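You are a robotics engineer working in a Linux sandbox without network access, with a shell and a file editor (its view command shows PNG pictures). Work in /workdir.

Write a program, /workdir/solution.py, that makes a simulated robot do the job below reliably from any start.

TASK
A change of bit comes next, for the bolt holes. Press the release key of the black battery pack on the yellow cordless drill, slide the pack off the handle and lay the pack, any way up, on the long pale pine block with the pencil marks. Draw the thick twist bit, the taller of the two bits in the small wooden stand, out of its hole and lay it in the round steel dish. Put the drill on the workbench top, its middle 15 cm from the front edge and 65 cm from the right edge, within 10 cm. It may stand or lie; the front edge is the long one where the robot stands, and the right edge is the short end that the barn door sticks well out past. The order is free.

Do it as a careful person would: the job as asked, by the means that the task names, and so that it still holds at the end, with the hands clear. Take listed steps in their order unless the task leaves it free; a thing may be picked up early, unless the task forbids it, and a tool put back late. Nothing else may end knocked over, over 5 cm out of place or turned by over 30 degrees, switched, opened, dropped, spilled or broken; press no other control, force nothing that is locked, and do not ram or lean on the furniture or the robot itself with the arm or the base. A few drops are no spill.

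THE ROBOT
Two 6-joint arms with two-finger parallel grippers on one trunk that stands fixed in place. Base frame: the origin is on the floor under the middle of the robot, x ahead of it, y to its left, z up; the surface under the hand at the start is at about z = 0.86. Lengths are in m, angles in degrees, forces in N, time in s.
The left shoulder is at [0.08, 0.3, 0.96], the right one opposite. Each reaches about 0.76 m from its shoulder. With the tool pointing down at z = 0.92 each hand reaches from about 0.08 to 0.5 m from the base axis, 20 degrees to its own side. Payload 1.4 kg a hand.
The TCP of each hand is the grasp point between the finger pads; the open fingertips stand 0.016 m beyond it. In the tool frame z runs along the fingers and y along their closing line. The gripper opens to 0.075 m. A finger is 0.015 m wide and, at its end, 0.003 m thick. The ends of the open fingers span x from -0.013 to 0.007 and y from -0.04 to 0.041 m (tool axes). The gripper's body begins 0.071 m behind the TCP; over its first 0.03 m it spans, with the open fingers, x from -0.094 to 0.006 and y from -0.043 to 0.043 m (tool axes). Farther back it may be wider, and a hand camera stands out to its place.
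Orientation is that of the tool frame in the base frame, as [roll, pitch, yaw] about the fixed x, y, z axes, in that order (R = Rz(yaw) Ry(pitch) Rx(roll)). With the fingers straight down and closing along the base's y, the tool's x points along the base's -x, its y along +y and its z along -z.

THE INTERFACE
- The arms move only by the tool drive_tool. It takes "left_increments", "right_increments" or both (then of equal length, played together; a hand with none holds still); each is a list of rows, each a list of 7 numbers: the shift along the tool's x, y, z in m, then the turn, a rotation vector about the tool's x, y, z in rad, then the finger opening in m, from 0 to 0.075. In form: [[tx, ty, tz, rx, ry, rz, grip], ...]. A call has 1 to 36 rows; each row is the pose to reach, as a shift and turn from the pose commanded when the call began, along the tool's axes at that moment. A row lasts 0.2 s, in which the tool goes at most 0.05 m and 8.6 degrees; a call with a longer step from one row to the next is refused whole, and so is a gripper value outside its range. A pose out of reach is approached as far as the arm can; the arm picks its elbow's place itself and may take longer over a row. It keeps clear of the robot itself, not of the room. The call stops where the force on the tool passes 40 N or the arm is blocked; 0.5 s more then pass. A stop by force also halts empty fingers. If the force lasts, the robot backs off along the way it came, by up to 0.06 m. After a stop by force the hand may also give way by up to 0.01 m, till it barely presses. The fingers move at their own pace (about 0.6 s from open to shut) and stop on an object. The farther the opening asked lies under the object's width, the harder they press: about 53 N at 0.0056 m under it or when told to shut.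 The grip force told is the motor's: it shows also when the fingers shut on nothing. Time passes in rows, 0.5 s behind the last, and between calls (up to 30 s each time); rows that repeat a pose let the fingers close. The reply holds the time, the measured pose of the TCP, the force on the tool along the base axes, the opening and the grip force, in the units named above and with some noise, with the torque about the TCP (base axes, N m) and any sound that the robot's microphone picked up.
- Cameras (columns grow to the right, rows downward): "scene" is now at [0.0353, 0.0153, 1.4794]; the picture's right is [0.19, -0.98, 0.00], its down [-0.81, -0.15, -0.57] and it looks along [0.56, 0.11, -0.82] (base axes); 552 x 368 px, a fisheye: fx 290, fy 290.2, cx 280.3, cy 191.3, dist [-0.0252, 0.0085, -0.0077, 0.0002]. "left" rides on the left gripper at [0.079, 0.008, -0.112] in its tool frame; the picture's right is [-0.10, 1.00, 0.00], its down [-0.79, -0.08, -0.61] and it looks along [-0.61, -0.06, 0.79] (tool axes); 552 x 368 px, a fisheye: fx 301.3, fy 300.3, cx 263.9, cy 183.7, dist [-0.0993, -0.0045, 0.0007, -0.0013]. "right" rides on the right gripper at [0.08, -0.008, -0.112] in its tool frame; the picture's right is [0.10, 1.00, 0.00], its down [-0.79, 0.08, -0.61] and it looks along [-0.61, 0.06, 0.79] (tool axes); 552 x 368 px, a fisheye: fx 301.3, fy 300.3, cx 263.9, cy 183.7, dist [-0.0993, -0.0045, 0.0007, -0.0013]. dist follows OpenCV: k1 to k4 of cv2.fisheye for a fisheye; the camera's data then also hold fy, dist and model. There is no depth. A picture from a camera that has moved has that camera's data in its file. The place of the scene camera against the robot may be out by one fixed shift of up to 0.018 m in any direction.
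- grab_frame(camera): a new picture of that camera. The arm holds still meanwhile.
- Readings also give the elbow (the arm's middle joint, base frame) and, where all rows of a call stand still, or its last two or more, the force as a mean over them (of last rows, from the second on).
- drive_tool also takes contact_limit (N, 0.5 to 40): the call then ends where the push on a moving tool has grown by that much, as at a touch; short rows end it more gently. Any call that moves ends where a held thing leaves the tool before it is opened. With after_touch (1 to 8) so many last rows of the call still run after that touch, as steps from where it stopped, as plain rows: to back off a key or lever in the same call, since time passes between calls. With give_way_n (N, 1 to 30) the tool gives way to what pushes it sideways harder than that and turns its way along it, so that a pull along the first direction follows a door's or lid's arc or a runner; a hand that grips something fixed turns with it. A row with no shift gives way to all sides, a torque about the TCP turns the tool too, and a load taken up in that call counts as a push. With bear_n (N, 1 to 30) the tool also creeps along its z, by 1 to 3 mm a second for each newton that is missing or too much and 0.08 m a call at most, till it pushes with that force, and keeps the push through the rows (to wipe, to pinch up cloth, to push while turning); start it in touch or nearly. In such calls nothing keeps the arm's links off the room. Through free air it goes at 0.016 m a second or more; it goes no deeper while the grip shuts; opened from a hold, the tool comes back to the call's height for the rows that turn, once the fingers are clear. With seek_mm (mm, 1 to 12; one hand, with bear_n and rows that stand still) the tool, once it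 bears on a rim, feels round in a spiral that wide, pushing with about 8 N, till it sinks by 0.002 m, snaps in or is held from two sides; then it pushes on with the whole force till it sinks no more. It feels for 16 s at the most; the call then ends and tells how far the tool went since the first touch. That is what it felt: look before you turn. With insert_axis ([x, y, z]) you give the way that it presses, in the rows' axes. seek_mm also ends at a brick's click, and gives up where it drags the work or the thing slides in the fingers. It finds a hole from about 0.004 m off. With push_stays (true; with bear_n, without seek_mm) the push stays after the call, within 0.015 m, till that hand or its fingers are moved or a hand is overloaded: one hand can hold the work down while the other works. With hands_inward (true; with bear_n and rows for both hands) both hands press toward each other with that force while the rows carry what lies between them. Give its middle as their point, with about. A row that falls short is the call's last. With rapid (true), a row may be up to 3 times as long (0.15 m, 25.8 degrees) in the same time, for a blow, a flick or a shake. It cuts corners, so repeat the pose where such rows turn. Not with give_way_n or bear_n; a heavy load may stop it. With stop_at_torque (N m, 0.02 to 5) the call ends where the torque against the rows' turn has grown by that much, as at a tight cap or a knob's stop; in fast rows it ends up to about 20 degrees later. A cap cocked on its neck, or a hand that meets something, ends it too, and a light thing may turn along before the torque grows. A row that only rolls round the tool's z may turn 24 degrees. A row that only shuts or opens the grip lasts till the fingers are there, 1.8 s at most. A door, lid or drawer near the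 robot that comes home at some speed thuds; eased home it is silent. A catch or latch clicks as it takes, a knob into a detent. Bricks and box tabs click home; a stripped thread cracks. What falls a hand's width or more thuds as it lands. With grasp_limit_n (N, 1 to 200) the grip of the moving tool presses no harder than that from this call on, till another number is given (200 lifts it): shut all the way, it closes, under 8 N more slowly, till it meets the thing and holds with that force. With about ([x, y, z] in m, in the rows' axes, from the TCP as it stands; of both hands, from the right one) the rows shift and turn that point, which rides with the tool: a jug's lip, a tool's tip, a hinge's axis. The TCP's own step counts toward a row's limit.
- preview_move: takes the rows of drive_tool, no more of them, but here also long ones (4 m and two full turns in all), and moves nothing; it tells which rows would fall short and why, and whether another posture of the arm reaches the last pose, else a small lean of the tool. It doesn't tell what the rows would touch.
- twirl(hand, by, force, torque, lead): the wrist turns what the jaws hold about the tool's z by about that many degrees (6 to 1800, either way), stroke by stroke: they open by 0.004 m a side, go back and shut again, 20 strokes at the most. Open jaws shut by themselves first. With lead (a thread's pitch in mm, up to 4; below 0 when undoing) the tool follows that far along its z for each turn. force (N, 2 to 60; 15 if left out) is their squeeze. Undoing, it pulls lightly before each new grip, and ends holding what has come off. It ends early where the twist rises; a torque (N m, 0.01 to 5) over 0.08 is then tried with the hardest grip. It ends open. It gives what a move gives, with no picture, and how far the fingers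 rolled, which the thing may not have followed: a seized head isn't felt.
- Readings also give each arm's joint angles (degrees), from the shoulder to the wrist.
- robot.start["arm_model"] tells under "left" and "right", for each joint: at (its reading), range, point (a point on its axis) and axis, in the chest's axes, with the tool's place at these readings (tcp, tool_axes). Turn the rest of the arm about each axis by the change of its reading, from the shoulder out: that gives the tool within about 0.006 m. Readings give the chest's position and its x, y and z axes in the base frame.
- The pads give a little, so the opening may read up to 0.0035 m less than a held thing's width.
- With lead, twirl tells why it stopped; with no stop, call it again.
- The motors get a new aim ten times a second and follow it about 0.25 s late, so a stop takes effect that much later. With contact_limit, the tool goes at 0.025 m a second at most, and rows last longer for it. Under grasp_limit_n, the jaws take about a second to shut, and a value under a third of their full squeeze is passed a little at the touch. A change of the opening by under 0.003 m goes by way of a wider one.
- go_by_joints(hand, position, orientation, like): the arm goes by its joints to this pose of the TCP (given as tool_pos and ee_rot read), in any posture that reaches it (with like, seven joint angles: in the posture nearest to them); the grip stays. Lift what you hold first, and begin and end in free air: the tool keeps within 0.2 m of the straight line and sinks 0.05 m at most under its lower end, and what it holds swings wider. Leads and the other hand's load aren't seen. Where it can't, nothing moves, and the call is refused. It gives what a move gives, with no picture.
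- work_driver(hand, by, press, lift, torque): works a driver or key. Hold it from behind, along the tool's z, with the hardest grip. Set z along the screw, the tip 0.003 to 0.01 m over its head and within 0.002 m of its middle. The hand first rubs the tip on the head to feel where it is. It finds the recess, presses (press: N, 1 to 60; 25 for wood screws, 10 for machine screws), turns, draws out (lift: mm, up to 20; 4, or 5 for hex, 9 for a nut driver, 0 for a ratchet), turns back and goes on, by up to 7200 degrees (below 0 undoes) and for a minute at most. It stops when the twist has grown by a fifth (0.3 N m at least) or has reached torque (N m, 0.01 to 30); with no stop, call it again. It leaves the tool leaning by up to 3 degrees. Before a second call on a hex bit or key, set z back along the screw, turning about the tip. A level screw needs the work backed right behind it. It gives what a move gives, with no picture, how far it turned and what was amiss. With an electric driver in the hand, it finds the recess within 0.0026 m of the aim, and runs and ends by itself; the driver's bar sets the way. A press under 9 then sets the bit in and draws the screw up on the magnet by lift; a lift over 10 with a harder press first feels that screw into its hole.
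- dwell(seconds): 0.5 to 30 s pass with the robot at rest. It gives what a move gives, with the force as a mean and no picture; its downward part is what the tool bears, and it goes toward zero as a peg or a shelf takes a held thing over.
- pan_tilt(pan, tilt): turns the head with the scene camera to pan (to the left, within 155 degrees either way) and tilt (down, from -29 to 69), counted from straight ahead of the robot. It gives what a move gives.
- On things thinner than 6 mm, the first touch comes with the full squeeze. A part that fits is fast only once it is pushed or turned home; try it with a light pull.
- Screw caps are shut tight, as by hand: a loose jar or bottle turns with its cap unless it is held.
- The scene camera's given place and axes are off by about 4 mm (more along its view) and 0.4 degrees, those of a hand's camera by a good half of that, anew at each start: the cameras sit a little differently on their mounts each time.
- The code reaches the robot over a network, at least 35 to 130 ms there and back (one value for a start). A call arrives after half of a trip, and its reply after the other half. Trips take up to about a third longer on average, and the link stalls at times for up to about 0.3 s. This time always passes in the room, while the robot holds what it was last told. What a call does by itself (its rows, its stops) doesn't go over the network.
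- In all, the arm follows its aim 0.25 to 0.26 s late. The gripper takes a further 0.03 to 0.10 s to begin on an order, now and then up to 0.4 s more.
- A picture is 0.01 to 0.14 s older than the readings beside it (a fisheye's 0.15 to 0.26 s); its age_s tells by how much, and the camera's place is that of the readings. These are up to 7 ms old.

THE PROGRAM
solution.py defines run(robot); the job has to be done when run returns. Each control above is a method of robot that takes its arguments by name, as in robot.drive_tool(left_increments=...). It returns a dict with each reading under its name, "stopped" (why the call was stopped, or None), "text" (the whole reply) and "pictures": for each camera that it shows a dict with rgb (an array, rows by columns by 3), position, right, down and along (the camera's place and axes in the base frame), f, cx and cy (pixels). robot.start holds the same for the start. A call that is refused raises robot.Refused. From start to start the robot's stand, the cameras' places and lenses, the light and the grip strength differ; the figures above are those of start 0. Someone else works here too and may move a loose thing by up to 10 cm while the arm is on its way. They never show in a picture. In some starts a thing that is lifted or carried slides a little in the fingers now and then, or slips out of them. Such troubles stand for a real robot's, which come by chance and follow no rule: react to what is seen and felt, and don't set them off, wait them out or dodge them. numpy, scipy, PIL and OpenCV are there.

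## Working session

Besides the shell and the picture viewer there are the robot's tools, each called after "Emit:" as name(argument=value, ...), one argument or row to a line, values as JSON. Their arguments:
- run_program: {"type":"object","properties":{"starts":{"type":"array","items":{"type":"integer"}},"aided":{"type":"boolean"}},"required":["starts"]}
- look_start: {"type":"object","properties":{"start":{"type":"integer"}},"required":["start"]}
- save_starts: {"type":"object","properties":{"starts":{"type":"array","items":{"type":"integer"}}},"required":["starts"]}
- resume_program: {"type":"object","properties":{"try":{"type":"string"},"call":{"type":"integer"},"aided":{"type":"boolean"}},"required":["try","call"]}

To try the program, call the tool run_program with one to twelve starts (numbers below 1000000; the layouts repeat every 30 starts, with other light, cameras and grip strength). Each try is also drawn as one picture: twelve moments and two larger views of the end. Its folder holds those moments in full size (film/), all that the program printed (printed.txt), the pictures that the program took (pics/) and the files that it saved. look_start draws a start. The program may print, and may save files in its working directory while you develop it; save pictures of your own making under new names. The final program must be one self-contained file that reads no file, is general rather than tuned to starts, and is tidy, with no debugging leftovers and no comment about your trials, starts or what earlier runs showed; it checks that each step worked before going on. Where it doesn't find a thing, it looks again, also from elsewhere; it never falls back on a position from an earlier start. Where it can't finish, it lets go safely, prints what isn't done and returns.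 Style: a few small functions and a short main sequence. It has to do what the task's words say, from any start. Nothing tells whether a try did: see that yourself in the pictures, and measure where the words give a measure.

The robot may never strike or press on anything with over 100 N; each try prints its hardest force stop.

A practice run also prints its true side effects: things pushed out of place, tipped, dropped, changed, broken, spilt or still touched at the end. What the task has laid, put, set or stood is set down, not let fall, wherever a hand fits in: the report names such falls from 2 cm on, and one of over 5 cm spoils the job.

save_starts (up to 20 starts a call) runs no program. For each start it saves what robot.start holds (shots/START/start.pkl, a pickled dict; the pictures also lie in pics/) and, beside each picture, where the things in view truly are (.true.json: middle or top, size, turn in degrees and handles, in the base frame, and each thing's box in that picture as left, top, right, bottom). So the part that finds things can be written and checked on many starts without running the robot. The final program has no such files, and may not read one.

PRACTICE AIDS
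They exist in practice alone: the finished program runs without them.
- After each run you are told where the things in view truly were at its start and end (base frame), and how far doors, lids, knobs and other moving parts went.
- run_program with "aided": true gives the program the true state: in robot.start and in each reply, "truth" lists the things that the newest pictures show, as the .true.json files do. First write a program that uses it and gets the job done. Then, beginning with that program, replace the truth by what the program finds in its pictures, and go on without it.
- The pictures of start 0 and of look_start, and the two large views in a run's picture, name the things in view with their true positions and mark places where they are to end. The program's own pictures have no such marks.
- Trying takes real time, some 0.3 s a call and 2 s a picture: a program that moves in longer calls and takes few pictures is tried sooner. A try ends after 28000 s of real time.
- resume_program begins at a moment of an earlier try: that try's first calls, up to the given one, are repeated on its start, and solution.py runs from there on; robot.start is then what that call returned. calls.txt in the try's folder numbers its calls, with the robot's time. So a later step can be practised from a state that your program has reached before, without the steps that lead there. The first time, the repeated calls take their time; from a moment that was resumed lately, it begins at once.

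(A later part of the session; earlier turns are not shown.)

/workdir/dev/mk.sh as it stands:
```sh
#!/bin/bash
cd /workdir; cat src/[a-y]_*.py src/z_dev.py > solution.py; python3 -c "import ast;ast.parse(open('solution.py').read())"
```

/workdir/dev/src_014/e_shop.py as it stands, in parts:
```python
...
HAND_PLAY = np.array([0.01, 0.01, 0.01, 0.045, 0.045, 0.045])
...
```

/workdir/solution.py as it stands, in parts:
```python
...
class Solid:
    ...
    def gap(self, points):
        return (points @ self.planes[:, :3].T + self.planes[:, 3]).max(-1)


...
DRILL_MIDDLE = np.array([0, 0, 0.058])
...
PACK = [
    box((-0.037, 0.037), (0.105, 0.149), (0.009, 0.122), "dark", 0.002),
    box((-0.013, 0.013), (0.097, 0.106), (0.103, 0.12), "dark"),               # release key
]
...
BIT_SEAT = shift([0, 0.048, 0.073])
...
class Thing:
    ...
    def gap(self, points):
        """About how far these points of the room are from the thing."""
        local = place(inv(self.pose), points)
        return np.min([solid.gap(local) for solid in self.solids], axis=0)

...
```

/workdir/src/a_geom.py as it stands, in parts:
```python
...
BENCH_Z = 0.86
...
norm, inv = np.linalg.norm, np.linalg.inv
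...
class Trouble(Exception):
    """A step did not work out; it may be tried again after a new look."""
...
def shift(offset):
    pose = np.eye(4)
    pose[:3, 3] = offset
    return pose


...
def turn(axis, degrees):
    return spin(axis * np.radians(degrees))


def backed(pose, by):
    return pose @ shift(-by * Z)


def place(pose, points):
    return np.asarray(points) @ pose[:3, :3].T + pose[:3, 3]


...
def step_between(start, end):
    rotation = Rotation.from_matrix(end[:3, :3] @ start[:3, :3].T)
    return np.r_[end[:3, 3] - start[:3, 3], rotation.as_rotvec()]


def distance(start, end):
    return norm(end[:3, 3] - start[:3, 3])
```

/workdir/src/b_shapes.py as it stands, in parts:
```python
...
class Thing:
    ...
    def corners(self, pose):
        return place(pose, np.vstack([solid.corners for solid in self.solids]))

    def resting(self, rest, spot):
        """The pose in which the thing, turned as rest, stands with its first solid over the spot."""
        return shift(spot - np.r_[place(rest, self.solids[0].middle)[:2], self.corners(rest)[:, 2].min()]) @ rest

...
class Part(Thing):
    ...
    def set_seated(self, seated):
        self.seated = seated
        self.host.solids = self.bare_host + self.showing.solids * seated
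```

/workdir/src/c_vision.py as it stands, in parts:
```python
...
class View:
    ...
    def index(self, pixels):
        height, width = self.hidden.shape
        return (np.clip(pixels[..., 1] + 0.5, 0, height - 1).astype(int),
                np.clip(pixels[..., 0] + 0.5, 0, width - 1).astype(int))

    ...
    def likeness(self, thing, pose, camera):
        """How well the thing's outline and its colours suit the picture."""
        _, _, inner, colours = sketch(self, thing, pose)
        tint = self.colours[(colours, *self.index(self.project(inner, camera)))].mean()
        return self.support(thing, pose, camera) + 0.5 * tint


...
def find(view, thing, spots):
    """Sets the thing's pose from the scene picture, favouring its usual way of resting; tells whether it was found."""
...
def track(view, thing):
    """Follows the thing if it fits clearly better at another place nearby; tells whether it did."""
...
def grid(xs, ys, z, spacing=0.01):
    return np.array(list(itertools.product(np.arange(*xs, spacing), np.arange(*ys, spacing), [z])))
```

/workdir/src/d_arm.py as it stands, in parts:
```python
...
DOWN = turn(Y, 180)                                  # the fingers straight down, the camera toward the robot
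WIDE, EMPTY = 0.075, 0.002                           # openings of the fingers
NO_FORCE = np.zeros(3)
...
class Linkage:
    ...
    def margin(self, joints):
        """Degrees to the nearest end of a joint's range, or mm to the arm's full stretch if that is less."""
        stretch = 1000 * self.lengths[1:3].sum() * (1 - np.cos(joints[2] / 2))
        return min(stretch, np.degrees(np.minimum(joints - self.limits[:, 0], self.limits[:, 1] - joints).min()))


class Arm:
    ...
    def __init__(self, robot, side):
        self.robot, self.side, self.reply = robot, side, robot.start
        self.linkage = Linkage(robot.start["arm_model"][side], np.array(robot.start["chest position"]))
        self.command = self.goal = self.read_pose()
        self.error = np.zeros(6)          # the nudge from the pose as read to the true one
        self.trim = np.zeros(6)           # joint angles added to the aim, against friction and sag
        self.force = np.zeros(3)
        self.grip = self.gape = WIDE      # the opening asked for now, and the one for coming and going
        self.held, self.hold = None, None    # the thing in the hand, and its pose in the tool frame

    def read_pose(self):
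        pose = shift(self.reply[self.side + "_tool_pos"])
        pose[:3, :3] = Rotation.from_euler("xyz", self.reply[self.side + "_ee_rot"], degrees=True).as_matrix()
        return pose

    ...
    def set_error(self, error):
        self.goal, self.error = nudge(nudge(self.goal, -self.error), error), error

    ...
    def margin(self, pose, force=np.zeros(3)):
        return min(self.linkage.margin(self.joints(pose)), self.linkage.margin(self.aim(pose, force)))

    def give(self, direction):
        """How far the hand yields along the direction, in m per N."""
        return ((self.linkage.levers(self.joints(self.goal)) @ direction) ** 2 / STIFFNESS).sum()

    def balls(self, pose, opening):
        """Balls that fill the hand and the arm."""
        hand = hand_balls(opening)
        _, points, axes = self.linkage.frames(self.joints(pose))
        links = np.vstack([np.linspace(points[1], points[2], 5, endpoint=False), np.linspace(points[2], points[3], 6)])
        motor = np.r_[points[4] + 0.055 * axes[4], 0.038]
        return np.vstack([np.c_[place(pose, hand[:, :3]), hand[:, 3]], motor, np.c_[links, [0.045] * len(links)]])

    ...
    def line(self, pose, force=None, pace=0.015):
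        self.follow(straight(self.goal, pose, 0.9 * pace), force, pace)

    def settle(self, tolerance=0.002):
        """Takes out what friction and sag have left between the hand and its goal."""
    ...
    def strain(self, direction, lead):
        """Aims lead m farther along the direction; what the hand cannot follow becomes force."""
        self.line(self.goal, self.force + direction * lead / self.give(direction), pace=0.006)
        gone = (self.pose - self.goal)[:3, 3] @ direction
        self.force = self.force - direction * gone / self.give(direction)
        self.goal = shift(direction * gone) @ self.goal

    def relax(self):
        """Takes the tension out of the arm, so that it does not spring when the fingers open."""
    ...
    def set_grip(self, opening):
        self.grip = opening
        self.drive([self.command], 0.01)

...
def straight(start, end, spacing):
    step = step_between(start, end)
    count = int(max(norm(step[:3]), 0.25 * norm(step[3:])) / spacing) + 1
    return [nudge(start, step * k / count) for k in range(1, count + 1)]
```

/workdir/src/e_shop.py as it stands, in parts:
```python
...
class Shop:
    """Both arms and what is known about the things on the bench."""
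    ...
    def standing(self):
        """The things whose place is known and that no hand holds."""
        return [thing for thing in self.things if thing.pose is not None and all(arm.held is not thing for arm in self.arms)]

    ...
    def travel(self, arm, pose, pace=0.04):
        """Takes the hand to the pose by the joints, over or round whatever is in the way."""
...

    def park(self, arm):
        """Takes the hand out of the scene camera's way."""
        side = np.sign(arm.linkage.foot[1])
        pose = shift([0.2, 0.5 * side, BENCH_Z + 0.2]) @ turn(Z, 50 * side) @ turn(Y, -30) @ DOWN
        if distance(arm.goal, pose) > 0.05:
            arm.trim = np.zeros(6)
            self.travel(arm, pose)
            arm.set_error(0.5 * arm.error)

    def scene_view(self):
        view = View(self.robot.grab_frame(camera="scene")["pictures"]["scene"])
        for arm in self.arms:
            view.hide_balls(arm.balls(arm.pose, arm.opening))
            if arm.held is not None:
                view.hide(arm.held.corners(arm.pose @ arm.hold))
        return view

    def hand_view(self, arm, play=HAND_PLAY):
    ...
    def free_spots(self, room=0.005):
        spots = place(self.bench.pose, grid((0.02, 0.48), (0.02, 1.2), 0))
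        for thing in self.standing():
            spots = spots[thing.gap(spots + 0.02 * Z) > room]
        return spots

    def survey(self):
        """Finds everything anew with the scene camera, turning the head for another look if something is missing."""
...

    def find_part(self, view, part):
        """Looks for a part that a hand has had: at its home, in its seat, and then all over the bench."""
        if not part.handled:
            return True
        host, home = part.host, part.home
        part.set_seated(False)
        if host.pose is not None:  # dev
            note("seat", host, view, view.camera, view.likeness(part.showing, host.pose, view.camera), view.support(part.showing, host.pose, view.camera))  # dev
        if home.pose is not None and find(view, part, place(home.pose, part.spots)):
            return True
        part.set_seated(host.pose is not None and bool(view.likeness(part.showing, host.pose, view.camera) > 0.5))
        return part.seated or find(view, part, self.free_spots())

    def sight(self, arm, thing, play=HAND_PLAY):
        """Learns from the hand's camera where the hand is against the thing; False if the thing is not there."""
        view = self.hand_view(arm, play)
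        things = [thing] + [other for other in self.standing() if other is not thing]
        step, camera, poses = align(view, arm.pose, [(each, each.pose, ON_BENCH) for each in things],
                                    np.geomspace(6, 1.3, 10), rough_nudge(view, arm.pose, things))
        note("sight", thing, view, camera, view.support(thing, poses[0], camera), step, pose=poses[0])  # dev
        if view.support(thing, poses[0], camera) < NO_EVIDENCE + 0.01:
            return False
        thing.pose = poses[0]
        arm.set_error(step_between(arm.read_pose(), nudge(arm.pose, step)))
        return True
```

View /workdir/pics/m.png

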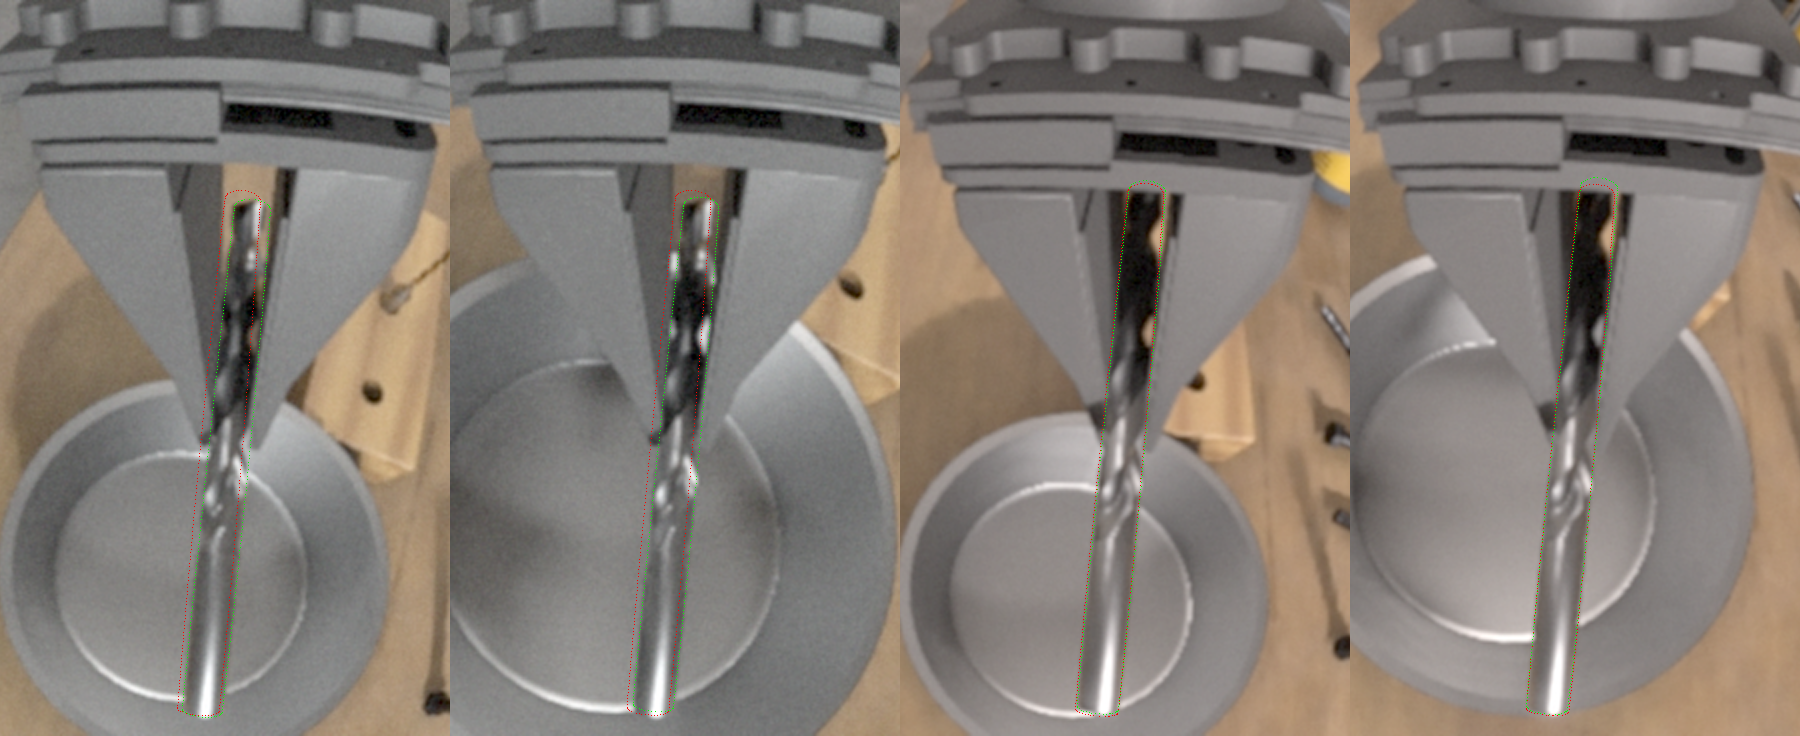

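```bash
cd /workdir && cat > src/f_task.py <<'EOF'
# ---------------------------------------------------------------- taking and laying down

STANDOFF = 0.11


def best(options, what):
    """The option with the highest merit (its first entry), without the merit."""
    merit, *option = max(options, key=score_of, default=[-np.inf])
    print("best", what, round(merit, 1))  # dev
    if merit < -60:
        raise Trouble(f"there is no safe way to {what}")
    return option


def need(*things):
    for thing in things:
        if thing.pose is None:
            raise Trouble(f"the {thing.name} was not found")


def grasp_options(shop, arm, thing, grasps, opening, force=NO_FORCE, crowd=None):
    """(merit, arm, grasp) for each grasp (a tool pose in the thing's frame) that is in reach, the best first."""
    runs = [[backed(thing.pose @ grasp, by) for by in (0, 0.04, STANDOFF)] for grasp in grasps]
    options = [(shop.merit(arm, poses, opening, force, crowd), arm, grasp) for poses, grasp in zip(runs, grasps)]
    return sorted((option for option in options if np.isfinite(option[0])), key=score_of, reverse=True)


def take(shop, arm, thing, grasp, opening, widths):
    """Closes in on the grasp, looking twice on the way, and grips; the grip must come out within widths."""
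    print("take", thing.name, arm.side, grasp.round(2)[:3].tolist())  # dev
    moved = Trouble(f"the {thing.name} is not where it was")
    arm.grip = arm.gape = opening
    shop.travel(arm, backed(thing.pose @ grasp, STANDOFF))
    if track(shop.scene_view(), thing) or not shop.sight(arm, thing):
        raise moved
    arm.line(backed(thing.pose @ grasp, 0.05))
    arm.settle(0.003)
    if not shop.sight(arm, thing, 0.4 * HAND_PLAY):
        raise moved
    arm.line(backed(thing.pose @ grasp, 0.045))
    arm.line(thing.pose @ grasp, pace=0.008)
    arm.settle(0.003)
    shop.hand_view(arm)  # dev
    arm.set_grip(0)
    if not widths[0] < arm.opening < widths[1]:
        raise Trouble(f"the {arm.side} hand missed its grip on the {thing.name}")
    arm.relax()


def handiest(shop, arm, places):
    """Of these poses for the held thing, the one to which the hand can bring it best."""
    options = []
    for pose in places:
        end = pose @ inv(arm.hold)
        merit = shop.merit(arm, [end, shift(0.06 * Z) @ end], arm.gape, arm.force)
        if np.isfinite(merit):
            turning = norm(step_between(arm.goal, end)[3:])
            options.append((merit - 20 * end[2, 2] - (2 + 3 * norm(arm.force)) * turning, pose))
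    return best(options, f"lay the {arm.held.name} down")[0]


def put_down(shop, arm, spot):
    """Lays the held thing on a level spot, and lets the spot take its weight before the fingers open."""
    thing = arm.held
    sides = [turn(X, angle) for angle in (0, 90, 180, 270)] + [turn(Y, 90), turn(Y, -90)]
    places = [thing.resting(turn(Z, yaw) @ side, spot) for yaw in range(0, 360, 15) for side in sides]
    end = handiest(shop, arm, [pose for pose in places if np.ptp(thing.corners(pose)[:, 2]) < 0.12]) @ inv(arm.hold)
    shop.travel(arm, shift(0.02 * Z) @ end, 0.015)
    arm.settle(0.005)
    arm.line(end, NO_FORCE, pace=0.005)
    release(arm)


def release(arm):
    """Opens the fingers without a jerk and draws the hand back."""
    arm.relax()
    if arm.held is not None:
        arm.held.pose, arm.held = arm.pose @ arm.hold, None
    arm.set_grip(arm.gape)
    arm.line(backed(arm.goal, 0.07), pace=0.01)


# ---------------------------------------------------------------- the bit

BIT_OPENING = 0.034
BIT_WIDTHS = (0.005, 0.012)


def draw_bit(shop):
    """Draws the thick bit straight up out of the stand; gives the arm that holds it."""
    stand, bit = shop.stand, shop.bit
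    need(stand)
    grasps = [BIT_SEAT @ shift(0.01 * Z) @ turn(Z, yaw) @ turn(Y, -70) @ DOWN for yaw in range(0, 360, 10)]
    arm, grasp = best(grasp_options(shop, shop.right, stand, grasps, BIT_OPENING), "take the bit")
    take(shop, arm, stand, grasp, BIT_OPENING, BIT_WIDTHS)
    bit.handled, hold = True, inv(arm.pose) @ stand.pose @ BIT_SEAT
    arm.line(shift(0.065 * Z) @ arm.goal, pace=0.005)
    bit.set_seated(False)
    arm.held, arm.hold = bit, hold
    shop.hand_view(arm)  # dev
    return arm


def pick_up_bit(shop):
    """Picks the bit up from the bench with the fingertips; gives the arm that holds it."""
    bit = shop.bit
    need(bit)
    over = [turn(X, -90) @ turn(Z, yaw) @ turn(Y, lean) @ DOWN for yaw in (-90, 90) for lean in range(-30, 31, 10)]
    arm, grasp = best(grasp_options(shop, shop.right, bit, [backed(pose, 0.01) for pose in over], BIT_OPENING), "take the bit")
    take(shop, arm, bit, grasp, BIT_OPENING, BIT_WIDTHS)
    arm.held, arm.hold = bit, inv(arm.pose) @ bit.pose
    arm.line(shift(0.06 * Z) @ arm.goal, pace=0.008)
    return arm


def move_bit(shop):
    dish = shop.dish
    need(dish)
    arm = draw_bit(shop) if shop.bit.seated else pick_up_bit(shop)
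    lying = [shift(0.034 * Z) @ turn(Z, yaw) @ turn(X, 85) @ turn(Z, roll) for yaw in range(0, 360, 15) for roll in range(0, 360, 10)]
    for _ in range(3):
        inside = inv(dish.pose) @ handiest(shop, arm, [dish.pose @ pose for pose in lying])
        shop.travel(arm, backed(shift(0.02 * Z) @ dish.pose @ inside @ inv(arm.hold), 0.08))
        if shop.sight(arm, dish):
            arm.line(shift(0.04 * Z) @ dish.pose @ inside @ inv(arm.hold))
            arm.settle(0.003)
            if shop.sight(arm, dish, 0.4 * HAND_PLAY):
                arm.line(dish.pose @ inside @ inv(arm.hold), pace=0.006)
                arm.settle(0.003)
                shop.hand_view(arm)  # dev
                return release(arm)
        if not track(shop.hand_view(arm), dish):
            track(shop.scene_view(), dish)
    raise Trouble("the dish is not where it was")


# ---------------------------------------------------------------- the drill

HANDLE_OPENING = 0.068
HANDLE_WIDTHS = (0.03, 0.058)


def handle_grasp(lean, swing):
    """A tool pose in the drill's frame, across the handle and clear of the trigger, with the camera toward the head."""
    return backed(shift([0, 0.022, 0.04]) @ turn(Y, lean) @ turn(X, swing) @ DOWN @ turn(Z, -90), 0.004)


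def key_grasp(lean, flip=0):
    """A tool pose in the pack's frame that pinches its free end, with one finger on the release key."""
    return backed(shift([0, 0.125, 0.11]) @ turn(Y, lean) @ DOWN @ turn(Z, flip), 0.008)


HANDLE_GRASPS = [handle_grasp(lean, swing) for lean in range(-180, 180, 5) for swing in (15, 20, 25)]
KEY_GRASPS = [key_grasp(lean, flip) for lean in range(-110, 111, 5) for flip in (0, 180)]


def drill_goal(shop):
    return place(shop.bench.pose, [0.15, 0.65, 0])


def drill_is_placed(shop):
    return shop.drill.pose is not None and norm((place(shop.drill.pose, DRILL_MIDDLE) - drill_goal(shop))[:2]) < 0.08


def drill_places(shop):
    """(merit, pose) of places for the drill near its goal, where both hands can work on it."""
    drill, places = shop.drill, []
    centred = shift(-place(drill.pose, DRILL_MIDDLE) * [1, 1, 0] - BENCH_Z * Z) @ drill.pose
    offsets = grid((-0.06, 0.07), (-0.06, 0.07), 0, 0.02)
    for offset, yaw in itertools.product(offsets[norm(offsets, axis=1) < 0.065], range(-36, 37, 6)):
        pose = shift(drill_goal(shop) + offset) @ turn(Z, yaw) @ centred
        swept = np.vstack([drill.corners(on_way)[::5] for on_way in straight(drill.pose, pose, 0.05)])
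        room = min((thing.gap(swept).min() for thing in shop.standing() if thing is not drill), default=1)
        reach = min(shop.right.margin(pose @ handle_grasp(-60, 20)), shop.left.margin(pose @ shift(0.1 * Z) @ key_grasp(-40)))
        places.append((0.5 * np.clip(reach, -20, 35) - 1000 * max(0.04 - room, 0) - 200 * norm(offset), pose))
    return places


def move_drill(shop):
    """Slides the drill to its goal, with the hand bearing as much of its weight as the outstretched arm can."""
    need(shop.drill)
    drill, relief, places = shop.drill, 7 * Z, drill_places(shop)
    grasps = [option for arm in shop.arms for option in grasp_options(shop, arm, drill, HANDLE_GRASPS, HANDLE_OPENING, relief)[:3]]
    arm, grasp, pose = best([(merit + worth + min(arm.margin(backed(pose @ grasp, 0.06)) - 12, 0), arm, grasp, pose)
                             for merit, arm, grasp in grasps for worth, pose in places], "move the drill")
    print('place', (place(pose, DRILL_MIDDLE) - drill_goal(shop)).round(3), pose[:2, 0].round(2))  # dev
    take(shop, arm, drill, grasp, HANDLE_OPENING, HANDLE_WIDTHS)
    arm.held, arm.hold = drill, inv(arm.pose) @ drill.pose
    arm.line(arm.goal, relief)
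    arm.line(pose @ inv(arm.hold), pace=0.008)
    release(arm)


# ---------------------------------------------------------------- the pack

SLIDE = 0.1
PACK_WEIGHT = 6.5 * Z
HARDEST_PULL = 25


def pull_pack(shop):
    """One hand pinches the key and slides the pack off, while the other holds the drill; gives the first."""
    drill, pack, puller, holder = shop.drill, shop.pack, shop.left, shop.right
    need(drill)
    rail, options = drill.pose[:3, 2], []
    for merit, _, key in grasp_options(shop, puller, drill, KEY_GRASPS, WIDE, 15 * rail):
        if puller.margin(shift(SLIDE * rail) @ drill.pose @ key, PACK_WEIGHT) > 15:
            crowd = puller.balls(drill.pose @ key, 0.05)
            options += [(merit + worth, key, handle) for worth, _, handle in
                        grasp_options(shop, holder, drill, HANDLE_GRASPS, HANDLE_OPENING, -10 * rail, crowd)]
    key, handle = best(options, "take off the pack")
    take(shop, puller, drill, key, WIDE, (0.044, 0.052))
    take(shop, holder, drill, handle, HANDLE_OPENING, HANDLE_WIDTHS)
    holder.line(holder.goal, -rail * min(12, 0.07 / holder.give(rail)))
    puller.relax()
    pack.handled, start, hold = True, puller.goal, inv(puller.pose) @ drill.pose
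    while distance(start, puller.goal) < 0.015:
        if norm(puller.force) > HARDEST_PULL:
            raise Trouble("the pack does not come loose")
        puller.strain(rail, 0.012)
    puller.line(shift(SLIDE * rail) @ start, PACK_WEIGHT, pace=0.008)
    pack.set_seated(False)
    puller.held, puller.hold = pack, hold
    shop.hand_view(puller)  # dev
    return puller


def pick_up_pack(shop):
    """Picks the pack up from the bench by its two broad faces; gives the arm that holds it."""
    pack = shop.pack
    need(pack)
    grasps = [backed(shift(PACK[0].middle) @ turn(Y, lean) @ DOWN @ turn(Z, flip), 0.02) for lean in range(0, 360, 10) for flip in (0, 180)]
    arm, grasp = best(grasp_options(shop, shop.left, pack, grasps, WIDE, PACK_WEIGHT), "take the pack")
    take(shop, arm, pack, grasp, WIDE, (0.035, 0.056))
    arm.held, arm.hold = pack, inv(arm.pose) @ pack.pose
    arm.line(shift(0.06 * Z) @ arm.goal, PACK_WEIGHT, pace=0.008)
    return arm


def move_pack(shop):
    block = shop.block
    need(block)
    arm = pull_pack(shop) if shop.pack.seated else pick_up_pack(shop)
    for _ in range(3):
        top = place(block.pose, BLOCK_HEIGHT * Z)
        shop.travel(arm, shop.pack.resting(arm.goal @ arm.hold, top + 0.03 * Z) @ inv(arm.hold), 0.015)
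        if not track(shop.scene_view(), block):
            shop.hand_view(arm)  # dev
            return put_down(shop, arm, top)
    raise Trouble("the pine block is not where it was")


# ---------------------------------------------------------------- the whole job

TRIES = 5


def is_home(part):
    if part.pose is None or part.home.pose is None:
        return False
    under = np.r_[place(part.pose, part.solids[0].middle)[:2], part.corners(part.pose)[:, 2].min()]
    return norm(place(part.home.pose, part.spots) - under, axis=1).min() < 0.015


def open_jobs(shop):
    """Looks over the bench; gives (what is amiss, the step that mends it) for all that is left to do."""
    shop.survey()
    jobs = [(is_home(shop.bit), "the thick bit is not in the dish", move_bit),
            (drill_is_placed(shop), "the drill is not at its place", move_drill),
            (is_home(shop.pack), "the pack is not on the pine block", move_pack)]
    return [job for done, *job in jobs if not done]


def let_go(shop, arm):
    """Frees the hand, laying what it still carries on the nearest free spot of the bench."""
    if arm.opening < EMPTY:
        arm.held = None
    if isinstance(arm.held, Part):
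        spots = shop.free_spots(0.07)
        put_down(shop, arm, spots[norm(spots - arm.pose[:3, 3] + 0.05 * X, axis=1).argmin()])
    elif not shop.is_parked(arm):
        release(arm)


def attempt(shop, step, *arguments):
    try:
        step(shop, *arguments)
    except (Trouble, shop.robot.Refused) as why:
        print(f"Setback: {why}")


def run(robot):
    shop, tried = Shop(robot), []
    for arm in shop.arms:
        arm.line(shift(0.07 * Z) @ arm.goal, pace=0.03)
    jobs = open_jobs(shop)
    while steps := [step for _, step in jobs if tried.count(step) < TRIES]:
        tried.append(steps[0])
        attempt(shop, steps[0])
        for arm in shop.arms[::-1]:
            attempt(shop, let_go, arm)
        jobs = open_jobs(shop)
    print("Not done: " + "; ".join(amiss for amiss, _ in jobs) if jobs else "All done.")
EOF
python3 - <<'EOF'
p='/workdir/src/e_shop.py'; s=open(p).read()
a=s.index('    def park(self'); b=s.index('    def scene_view')
s=s[:a]+'''    def is_parked(self, arm):
        return distance(arm.goal, arm.parking) < 0.05

    def park(self, arm):
        """Takes the hand out of the scene camera's way."""
        if not self.is_parked(arm):
            arm.trim = np.zeros(6)
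            self.travel(arm, arm.parking)
            arm.set_error(0.5 * arm.error)

'''+s[b:]
open(p,'w').write(s)
p='/workdir/src/d_arm.py'; s=open(p).read()
s=s.replace('''        self.command = self.goal = self.read_pose()
''','''        outward = np.sign(self.linkage.foot[1])
        self.parking = shift([0.2, 0.5 * outward, BENCH_Z + 0.2]) @ turn(Z, 50 * outward) @ turn(Y, -30) @ DOWN
        self.command = self.goal = self.read_pose()
''')
open(p,'w').write(s)
EOF
cat > dev/t20.py <<'EOF'
from load import *
import load
OUT=[]
def note(kind,thing,view,cam,*vals,**k):
    OUT.append(f"{thing.name[:5] if kind=='find' else kind} "+'/'.join(f'{v*100:.0f}' for v in vals)+(f" ({thing.pose[0,3]:.2f},{thing.pose[1,3]:.2f},{np.degrees(np.arctan2(thing.pose[1,0],thing.pose[0,0])):.0f})" if kind=='find' and thing.pose is not None else ''))
load.note=note
for run in sys.argv[1:]:
    L=pickle.load(open(f'../runs/{run}/log.pkl','rb'))
    class R:
        start=L[0]
        pan_tilt=dwell=staticmethod(lambda **k:None)
        n=0
        @staticmethod
        def grab_frame(**k):
            R.n+=1
            if R.n>1: raise KeyError
            return e['rep']
    s=Shop(R); pt=False; s.park=lambda a:None; s.bit.handled=s.pack.handled=True
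    for e in L[1:]:
        if e.get('call')=='pan_tilt':
            pt=True
            for a in s.arms: a.reply=e['rep']
        if e.get('call')=='grab_frame' and pt:
            pt=False; t=time.time(); R.n=0
            try: s.survey()
            except KeyError: OUT.append('AGAIN')
            print(run,e['n'],round(time.time()-t),' '.join(OUT),[int(x) for x in(is_home(s.bit),drill_is_placed(s),is_home(s.pack))]); OUT.clear()
EOF
cd dev && python3 t20.py 014_start0 014_start8; ./mk.sh
```

```text
014_start0 7 12 bench 93 (0.40,-0.57,0) pine  114 (0.50,0.39,-180) drill 75 (0.72,0.12,-1) dish 96 (0.53,-0.26,-3) bit s 78 (0.58,-0.12,1) seat 84/44 pack 50 seat 59/56 thick 50 [0, 0, 0]
014_start8 7 13 bench 100 (0.29,-0.70,-0) pine  97 (0.39,0.26,0) drill 81 (0.61,-0.01,-2) dish 107 (0.43,-0.39,-2) bit s 83 (0.48,-0.25,0) seat 89/46 pack 50 seat 51/51 thick 81 (0.43,-0.38,93) [1, 0, 0]
014_start8 49 11 bench 100 (0.29,-0.70,-0) pine  97 (0.39,0.26,0) drill 81 (0.61,-0.01,-2) dish 104 (0.43,-0.39,2) bit s 92 (0.47,-0.25,-178) seat 89/45 pack 50 seat 10/10 thick 107 (0.43,-0.39,-3) [1, 0, 0]
014_start8 75 12 bench 103 (0.29,-0.70,-0) pine  101 (0.41,0.26,0) drill 83 (0.45,-0.06,-23) dish 104 (0.43,-0.39,1) bit s 87 (0.47,-0.25,1) seat 89/47 pack 50 seat 11/11 thick 108 (0.43,-0.39,-3) [1, 1, 0]
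014_start8 142 12 bench 103 (0.29,-0.70,-0) pine  86 (0.39,0.26,0) drill 64 (0.45,-0.06,-24) dish 103 (0.43,-0.39,3) bit s 85 (0.47,-0.25,1) seat 14/5 pack 97 (0.43,0.37,170) seat 11/11 thick 107 (0.43,-0.39,-3) [1, 1, 1]
```

```bash
cd /workdir && python3 - <<'EOF'
p='/workdir/src/e_shop.py'; s=open(p).read()
a=s.index('    def find_part(self'); b=s.index('    def sight(')
s=s[:a]+'''    def find_part(self, view, part):
        """Looks for a part that a hand has had: in its seat, at its home, and then all over the bench."""
        host, home = part.host, part.home
        if part.handled:
            if host.pose is not None:  # dev
                note("seat", host, view, view.camera, view.likeness(part.showing, host.pose, view.camera))  # dev
            part.set_seated(host.pose is not None and bool(view.likeness(part.showing, host.pose, view.camera) > 0.36))
        return (part.seated or home.pose is not None and find(view, part, place(home.pose, part.spots))
                or find(view, part, self.free_spots()))

'''+s[b:]
open(p,'w').write(s)
EOF
dev/mk.sh
```

```text
(no output)
```

Emit:
run_program(
  starts=[1,3],
  aided=true,
)

```text
start 1: the program ran to its end; ended at 665 s after 302 calls; force stops 0; side effects: none; picture: runs/015_start1/film.png
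truly, at the start (base frame, m): cordless drill middle [0.67, 0.075, 0.918], turned -180.0 degrees; black battery pack middle [0.67, 0.199, 0.924], turned -180.0 degrees; pine test block middle [0.46, 0.34, 0.879], turned -90.0 degrees; 3/8 inch twist bit middle [0.53, -0.112, 0.933], turned 180.0 degrees; steel parts dish middle [0.485, -0.309, 0.88], turned 180.0 degrees; workbench top top [0.645, 0.34, 0.86], turned -180.0 degrees; bit stand middle [0.53, -0.16, 0.877], turned -90.0 degrees; 1/8 inch pilot bit middle [0.53, -0.16, 0.915], turned 180.0 degrees; black battery pack release key middle [0.67, 0.177, 0.97], turned to -0.0 degrees (shut 0.0, open 9.0); hex bolt middle [0.632, -0.338, 0.888], turned -163.0 degrees; drill trigger middle [0.67, 0.062, 0.935], slid to -0.0 (shut 0.0, open 0.009); drill direction switch middle [0.665, 0.039, 0.923], slid to 0.005 (shut -0.005, open 0.005); hex bolt middle [0.652, -0.273, 0.866], turned -109.0 degrees; hex bolt middle [0.653, -0.221, 0.866], turned 83.0 degrees; drill clutch collar middle [0.67, 0.003, 0.992], turned to 0.0 degrees (shut 0.0, open 240.0); hex bolt middle [0.652, -0.154, 0.866], turned -143.0 degrees
truly, at the end (base frame, m): cordless drill middle [0.53, 0.065, 0.918], turned 178.0 degrees; black battery pack middle [0.533, 0.189, 0.924], turned 179.0 degrees; pine test block middle [0.46, 0.34, 0.879], turned -90.0 degrees; 3/8 inch twist bit middle [0.486, -0.313, 0.89], turned 165.0 degrees; steel parts dish middle [0.485, -0.308, 0.88], turned 178.0 degrees; workbench top top [0.645, 0.34, 0.86], turned -180.0 degrees
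truly, parts that move: black battery pack release key turns from 0 (shut) to 9 (open) degrees: -0 at the start, -0 to 9 on the way, -0 at the end; drill trigger slides from 0 (shut) to 9 (open) mm: -0 at the start, -0 to -0 on the way, -0 at the end; drill direction switch slides from -5 (shut) to 5 (open) mm: 5 at the start, 5 to 5 on the way, 5 at the end; drill clutch collar turns from 0 (shut) to 240 (open) degrees: 0 at the start, 0 to 0 on the way, 0 at the end; drill chuck turns from 0 (shut) to 360 (open) degrees: 0 at the start, 0 to 0 on the way, -0 at the end; drill gear slider slides from 0 (shut) to 12 (open) mm: -0 at the start, -0 to -0 on the way, -0 at the end; chuck sleeve turns from 0 (shut) to 180 (open) degrees: 0 at the start, 0 to 0 on the way, 0 at the end
Setback: the left hand stopped: stopped in row 8 (left hand): the held thing left the tool; the commanded pose is now the measured one
Setback: the right hand missed its grip on the drill
Setback: the right hand missed its grip on the drill
Setback: the drill is not where it was
Setback: the right hand missed its grip on the drill
Not done: the pack is not on the pine block

start 3: the program ran to its end; ended at 666 s after 316 calls; force stops 0; side effects: none; picture: runs/015_start3/film.png
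truly, at the start (base frame, m): cordless drill middle [0.72, 0.125, 0.918], turned -180.0 degrees; black battery pack middle [0.72, 0.249, 0.924], turned -180.0 degrees; pine test block middle [0.51, 0.39, 0.879], turned -90.0 degrees; 3/8 inch twist bit middle [0.58, -0.062, 0.933], turned 180.0 degrees; steel parts dish middle [0.535, -0.259, 0.88], turned 180.0 degrees; workbench top top [0.695, 0.39, 0.86], turned -180.0 degrees; bit stand middle [0.58, -0.11, 0.877], turned -90.0 degrees; 1/8 inch pilot bit middle [0.58, -0.11, 0.915], turned 180.0 degrees; hex bolt middle [0.682, -0.288, 0.888], turned -163.0 degrees; hex bolt middle [0.702, -0.223, 0.866], turned -109.0 degrees; hex bolt middle [0.703, -0.171, 0.866], turned 83.0 degrees; hex bolt middle [0.702, -0.104, 0.866], turned -143.0 degrees; hex nut middle [0.751, -0.194, 0.864], turned -134.0 degrees; hex nut middle [0.768, -0.219, 0.864], turned -157.0 degrees; flat washer middle [0.778, -0.161, 0.861], turned -125.0 degrees; hex nut middle [0.774, -0.122, 0.864], turned -111.0 degrees
truly, at the end (base frame, m): cordless drill middle [0.561, 0.132, 0.918], turned 170.0 degrees; black battery pack middle [0.582, 0.254, 0.924], turned 170.0 degrees; pine test block middle [0.51, 0.39, 0.879], turned -90.0 degrees; 3/8 inch twist bit middle [0.536, -0.26, 0.893], turned 166.0 degrees; steel parts dish middle [0.535, -0.256, 0.88], turned 180.0 degrees; workbench top top [0.695, 0.39, 0.86], turned -180.0 degrees
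truly, parts that move: black battery pack release key turns from 0 (shut) to 9 (open) degrees: -0 at the start, -0 to 9 on the way, -0 at the end; drill gear slider slides from 0 (shut) to 12 (open) mm: -0 at the start, -0 to -0 on the way, -0 at the end; drill clutch collar turns from 0 (shut) to 240 (open) degrees: 0 at the start, 0 to 0 on the way, 0 at the end; drill chuck turns from 0 (shut) to 360 (open) degrees: 0 at the start, 0 to 0 on the way, 0 at the end; chuck sleeve turns from 0 (shut) to 180 (open) degrees: 0 at the start, 0 to 0 on the way, 0 at the end; drill direction switch slides from -5 (shut) to 5 (open) mm: 5 at the start, 5 to 5 on the way, 5 at the end; drill trigger slides from 0 (shut) to 9 (open) mm: -0 at the start, -0 to -0 on the way, -0 at the end
Setback: the left hand stopped: stopped in row 4 (left hand): the held thing left the tool; the commanded pose is now the measured one
Setback: the right hand missed its grip on the drill
Setback: the right hand missed its grip on the drill
Setback: the right hand missed its grip on the drill
Setback: the right hand missed its grip on the drill
Not done: the pack is not on the pine block
```

```bash
cd /workdir; for s in 1 3; do echo == $s; grep -v "find \|track " runs/015_start$s/trace.txt | awk '/best move the drill/{f=1} f{print} /missed its grip/{exit}' | cut -c1-170 | awk '!/^#/ || /D\[|!|o[2-5]/' ; done; grep -B1 "missed" runs/015_start*/trace.txt | grep '#' | cut -c1-150
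```

```text
== 1
best move the drill 3.6
place [0.    0.02  0.057] [ 0.99 -0.13]
take drill right [[0.37, -0.5, 0.78, -0.0], [-0.91, 0.0, 0.42, 0.02], [-0.21, -0.87, -0.45, 0.04]]
[19] sight drill [0.669 0.078 0.859] [-1.  0. -3.] 0.38 [ -7  -5 -10][-0.8  0.7 -2.9]
[20] sight drill [0.666 0.079 0.859] [-1.  0. -4.] 0.33 [ 3 -2 -2][ 0.4 -0.4  0.2]
#58 t132 r [0.665 0.101 0.897] e[0 0 -3][-1 0 1] f[0 0 0] F[-7 -5 0] o50.4 D[671 75 918 179 1] P[672 199 924 179 1]
#59 t133 r [0.664 0.102 0.898] e[0 2 1][0 0 0] f[0 0 0] F[1 2 0] o50.4
#60 t135 r [0.662 0.1 0.902] e[-3 -1 4][-1 0 0] f[0 0 7] F[4 3 -6] o50.1 D[669 73 918 -180 1] P[669 197 924 -180 1]
#61 t140 r [0.501 0.077 0.899] e[7 -5 1][-1 0 0] f[0 0 7] F[7 5 -7] o49.8 D[507 47 918 176 1] P[516 171 924 176 1]
#62 t142 r [0.501 0.076 0.896] e[0 -1 -3][0 0 0] f[0 0 0] F[0 -1 0] o49.8
#63 t143 r [0.501 0.076 0.896] e[0 0 0][0 0 0] f[0 0 0] F[0 0 0] o49.8
[26] seat bit stand [ 0.523 -0.159  0.86 ] [  -0.   -0. -178.] 0.24
best take off the pack 7.6
take drill left [[-0.82, 0.0, 0.57, -0.0], [0.0, 1.0, 0.0, 0.12], [-0.57, 0.0, -0.82, 0.12]]
[29] sight drill [0.501 0.047 0.859] [-1.  0. -4.] 0.44 [-11   1   3][0.9 2.9 3.3]
[30] sight drill [0.5   0.049 0.859] [-1.  0. -3.] 0.40 [-1  0 -3][-0.3  0.4 -0.2]
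#86 t201 l [0.501 0.174 0.976] e[0 -2 2][-1 -1 0] f[0 0 0] F[-4 0 1] o49.3 ! ['heard: click']
#87 t202 l [0.501 0.173 0.976] e[0 -1 0][0 0 0] f[0 0 0] F[0 1 0] o49.3
take drill right [[0.37, -0.5, 0.78, -0.0], [-0.91, 0.0, 0.42, 0.02], [-0.21, -0.87, -0.45, 0.04]]
[32] sight drill [0.502 0.052 0.859] [-1.  0. -5.] 0.37 [-6 -4 -1][-0.1  1.1  0.8]
[33] sight drill [0.501 0.053 0.859] [-1.  0. -5.] 0.34 [ 1  0 -2][ 0.3 -1.   0.1]
#102 t230 r [0.499 0.073 0.898] e[-1 0 -2][-1 1 1] f[0 0 0] F[-3 -3 3] o50.4
#103 t231 r [0.499 0.073 0.898] e[0 0 0][0 0 0] f[0 0 0] F[-1 -2 0] o50.1
#104 t233 r [0.498 0.074 0.895] e[-1 1 -3][0 0 1] f[0 0 -10] F[-2 -1 12] o50.1
#105 t234 l [0.501 0.173 0.976] e[0 0 0][0 0 0] f[0 0 0] F[0 0 0] o49.3
#106 t235 l [0.501 0.172 0.977] e[0 -1 1][0 0 0] f[0 0 3] F[4 0 -1] o49.3
#107 t237 l [0.501 0.173 0.978] e[0 0 1][0 0 0] f[0 0 5] F[-1 1 -7] o49.3
#108 t238 l [0.502 0.172 0.978] e[1 -1 1][0 0 0] f[0 0 7] F[0 1 -9] o49.3
#109 t240 l [0.502 0.173 0.979] e[1 0 1][0 0 0] f[0 0 10] F[5 -1 -10] o49.3
#110 t241 l [0.502 0.173 0.981] e[1 1 1][0 0 0] f[0 0 12] F[-1 1 -15] o49.3
#111 t242 l [0.502 0.174 1.001] e[1 1 20][0 -2 0] f[0 0 14] F[2 -1 -8] o49.3 D[509 48 918 175 1] P[518 172 945 176 2] ! ['heard: pop']
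#112 t244 l [0.511 0.171 1.071] e[9 -3 -5][-1 -7 0] f[0 0 6] F[1 0 2] o0.0 P[520 172 924 175 1] !stopped in row 8 (left hand): the held thing left the tool; the commanded
Setback: the left hand stopped: stopped in row 8 (left hand): the held thing left the tool; the commanded pose is now the measured one
#114 t248 r [0.499 0.077 0.901] e[1 3 7][0 -2 1] f[0 0 0] F[0 -1 -8] o49.8
#115 t248 r [0.499 0.076 0.902] e[0 0 1][-1 0 1] f[0 0 0] F[5 5 -8] o49.3
#117 t252 r [0.449 0.06 0.985] e[7 8 52][4 -8 0] f[0 0 0] F[4 3 -1] o68.3 D[507 49 918 175 1]
[39] seat drill [0.502 0.051 0.859] [-1.  0. -7.] 0.86
[40] seat bit stand [ 0.523 -0.159  0.86 ] [  -0.   -0. -178.] 0.23
best take off the pack 7.6
take drill left [[-0.82, 0.0, 0.57, -0.0], [0.0, 1.0, 0.0, 0.12], [-0.57, 0.0, -0.82, 0.12]]
[43] sight drill [0.504 0.05  0.859] [-1.  0. -6.] 0.45 [0 3 3][0.4 1.  0.7]
[44] sight drill [0.503 0.05  0.859] [-1.  0. -5.] 0.40 [ 2  0 -3][ 0.1  0.8 -0.3]
#140 t313 l [0.51 0.177 0.975] e[1 0 2][-1 -1 0] f[0 0 0] F[0 -1 3] o49.3 ! ['heard: click']
#141 t314 l [0.51 0.177 0.976] e[0 0 0][0 0 0] f[0 0 0] F[2 0 2] o49.3
take drill right [[0.37, -0.5, 0.78, -0.0], [-0.91, 0.0, 0.42, 0.02], [-0.21, -0.87, -0.45, 0.04]]
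[46] sight drill [0.506 0.054 0.859] [-1.  0. -7.] 0.36 [ 1  3 -3][-0.4  1.1 -0.9]
[47] sight drill [0.506 0.056 0.859] [-1.  0. -6.] 0.33 [ 0 -3  1][ 0.  -0.8 -0.1]
#154 t340 r [0.505 0.094 0.962] e[0 16 61][5 -6 1] f[0 0 0] F[-9 -6 4] o68.3 D[514 53 918 176 1] P[523 177 924 176 1]
Setback: the right hand missed its grip on the drill
== 3
best move the drill 3.4
place [-0.02   0.02   0.057] [ 0.97 -0.23]
take drill left [[0.28, -0.57, 0.77, -0.0], [-0.94, 0.0, 0.34, 0.02], [-0.2, -0.82, -0.54, 0.04]]
[19] sight drill [0.717 0.121 0.859] [-1.  0. -1.] 0.43 [-19 -10  10][-1.4 -1.4 -1.8]
[20] sight drill [0.715 0.122 0.859] [-1.  0. -1.] 0.34 [ 2  0 -4][ 0.6 -0.9  0.2]
#58 t126 l [0.71 0.141 0.897] e[-2 -2 -4][-1 1 0] f[0 0 0] F[-8 2 0] o50.5 D[721 125 918 179 1] P[723 249 924 179 1]
#59 t127 l [0.709 0.141 0.898] e[-1 -1 0][-1 0 0] f[0 0 0] F[0 0 0] o50.2
#60 t129 l [0.709 0.141 0.9 ] e[-1 -1 3][-1 0 1] f[0 0 7] F[6 -2 -7] o49.8 D[719 125 918 179 1] P[721 249 924 179 1]
#61 t135 l [0.525 0.13 0.898] e[4 5 1][-1 1 2] f[0 0 7] F[10 -3 -6] o48.6 D[531 119 918 165 1] P[564 239 924 165 1]
#62 t137 l [0.524 0.131 0.897] e[-1 1 -1][0 0 0] f[0 0 0] F[0 1 -1] o48.6
[26] seat bit stand [ 0.57  -0.115  0.86 ] [  -0.   -0. -178.] 0.16
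best take off the pack 5.3
take drill left [[-0.77, 0.0, 0.64, -0.01], [0.0, 1.0, 0.0, 0.12], [-0.64, 0.0, -0.77, 0.12]]
[29] sight drill [0.524 0.115 0.859] [ -1.   0. -16.] 0.43 [-3  5  9][ 1.5 -0.9  0.4]
[30] sight drill [0.527 0.116 0.859] [ -1.   0. -16.] 0.37 [ 1  0 -2][ 0.1 -0.1  0.5]
#85 t189 l [0.558 0.239 0.974] e[1 0 1][0 0 0] f[0 0 0] F[-5 1 0] o49.4 P[565 237 924 165 1] ! ['heard: click']
#86 t190 l [0.557 0.239 0.975] e[0 0 0][0 0 0] f[0 0 0] F[0 1 0] o49.4
take drill right [[0.37, -0.5, 0.78, -0.0], [-0.91, 0.0, 0.42, 0.02], [-0.21, -0.87, -0.45, 0.04]]
[32] sight drill [0.531 0.117 0.859] [ -1.   0. -17.] 0.38 [-7 11  8][-0.  -1.1 -0.4]
[33] sight drill [0.531 0.118 0.859] [ -1.   0. -17.] 0.34 [ 0 -3 -2][ 0.6 -1.5 -0.2]
#102 t219 r [0.533 0.14 0.898] e[0 1 -3][-1 0 1] f[0 0 0] F[-5 -6 1] o50.2
#103 t220 r [0.533 0.14 0.898] e[-1 0 0][-1 0 1] f[0 0 0] F[0 0 0] o49.8
#104 t222 r [0.532 0.141 0.895] e[-1 1 -3][-1 0 1] f[0 0 -9] F[0 0 10] o49.8
#105 t222 l [0.558 0.239 0.975] e[0 0 0][0 0 0] f[0 0 0] F[-1 0 0] o49.4
#106 t224 l [0.558 0.239 0.975] e[0 0 0][0 0 0] f[0 0 2] F[6 1 -1] o49.4
#107 t225 l [0.558 0.24 0.975] e[1 1 0][0 0 0] f[0 0 5] F[-3 -1 -7] o49.4
#108 t227 l [0.558 0.239 0.976] e[1 0 0][0 0 0] f[0 0 7] F[0 1 -9] o49.4
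#109 t228 l [0.558 0.24 0.976] e[1 1 0][0 0 0] f[0 0 9] F[-4 0 -14] o49.4
#110 t230 l [0.558 0.24 0.978] e[1 1 1][0 0 0] f[0 0 11] F[-6 1 -15] o49.4
#111 t232 l [0.574 0.237 1.043] e[16 -3 65][-1 -10 -1] f[0 0 14] F[1 0 0] o0.0 D[532 118 918 163 1] P[567 237 924 163 1] !stopped in row 4 (left hand): the held thing lef
Setback: the left hand stopped: stopped in row 4 (left hand): the held thing left the tool; the commanded pose is now the measured one
#113 t235 r [0.533 0.142 0.901] e[0 1 7][-1 -1 0] f[0 0 0] F[4 5 -7] o49.4
#114 t236 r [0.532 0.141 0.901] e[-1 -1 0][-2 0 1] f[0 0 0] F[4 4 -7] o48.6
#116 t239 r [0.477 0.135 0.986] e[5 5 52][2 -7 0] f[0 0 0] F[4 5 0] o67.6 D[530 119 918 164 1] P[565 238 924 163 1]
[39] seat drill [0.52  0.114 0.859] [ -1.   0. -18.] 0.84
[40] seat bit stand [ 0.57  -0.115  0.86 ] [0. 0. 2.] 0.13
best take off the pack 5.3
take drill left [[-0.77, 0.0, 0.64, -0.01], [0.0, 1.0, 0.0, 0.12], [-0.64, 0.0, -0.77, 0.12]]
[43] sight drill [0.522 0.115 0.859] [ -1.   0. -17.] 0.43 [-6  1  6][ 0.5 -1.2 -0.4]
[44] sight drill [0.524 0.115 0.859] [ -1.   0. -17.] 0.37 [ 2 -1 -2][0.2 0.2 0.4]
#138 t300 l [0.556 0.24 0.975] e[0 2 2][0 0 0] f[0 0 0] F[-3 2 0] o49.4 ! ['heard: click']
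#139 t301 l [0.556 0.24 0.975] e[0 1 0][0 0 0] f[0 0 0] F[0 0 0] o49.4
take drill right [[0.37, -0.5, 0.78, -0.0], [-0.91, 0.0, 0.42, 0.02], [-0.21, -0.87, -0.45, 0.04]]
[46] sight drill [0.527 0.116 0.859] [ -1.   0. -17.] 0.36 [-7  4  5][-1.1 -0.   0. ]
[47] sight drill [0.528 0.118 0.859] [ -1.   0. -17.] 0.35 [-1 -2  0][-0.3 -1.6 -0.1]
#152 t327 r [0.522 0.145 0.952] e[-9 6 51][1 -3 0] f[0 0 0] F[-10 -7 1] o67.6 D[535 122 918 165 1] P[567 242 924 165 1]
#154 t329 r [0.526 0.148 0.952] e[-6 10 51][2 -4 1] f[0 0 0] F[-10 -5 3] o67.6 D[538 123 918 165 1] P[569 243 924 165 1]
#158 t332 r [0.545 0.139 0.95 ] e[14 1 49][4 -5 0] f[0 0 0] F[-1 -4 0] o0.0 D[540 124 918 166 1] P[571 244 924 166 1]
Setback: the right hand missed its grip on the drill
runs/015_start1/trace.txt-#160 t346 r [0.517 0.075 0.948] e[12 -2 47][4 -5 0] f[0 0 0] F[-2 -2 4] o0.0
runs/015_start1/trace.txt-#208 t449 r [0.521 0.083 0.942] e[10 -1 42][4 -4 0] f[0 0 0] F[0 -1 2] o0.0
runs/015_start1/trace.txt-#287 t631 r [0.529 0.093 0.942] e[12 -1 41][4 -4 0] f[0 0 0] F[-1 -1 2] o0.0
runs/015_start3/trace.txt-#158 t332 r [0.545 0.139 0.95 ] e[14 1 49][4 -5 0] f[0 0 0] F[-1 -4 0] o0.0 D[540 124 918 166 1] P[571 244 924 166 1]
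runs/015_start3/trace.txt-#206 t431 r [0.552 0.148 0.944] e[13 2 43][5 -4 0] f[0 0 0] F[-3 -4 0] o0.0 D[555 130 918 169 1] P[579 252 924 169 1]
runs/015_start3/trace.txt-#254 t531 r [0.564 0.151 0.947] e[11 -2 46][3 -4 0] f[0 0 0] F[-4 -4 1] o0.0
runs/015_start3/trace.txt-#302 t633 r [0.567 0.15 0.948] e[13 -4 48][3 -4 -1] f[0 0 0] F[1 1 2] o0.0
```

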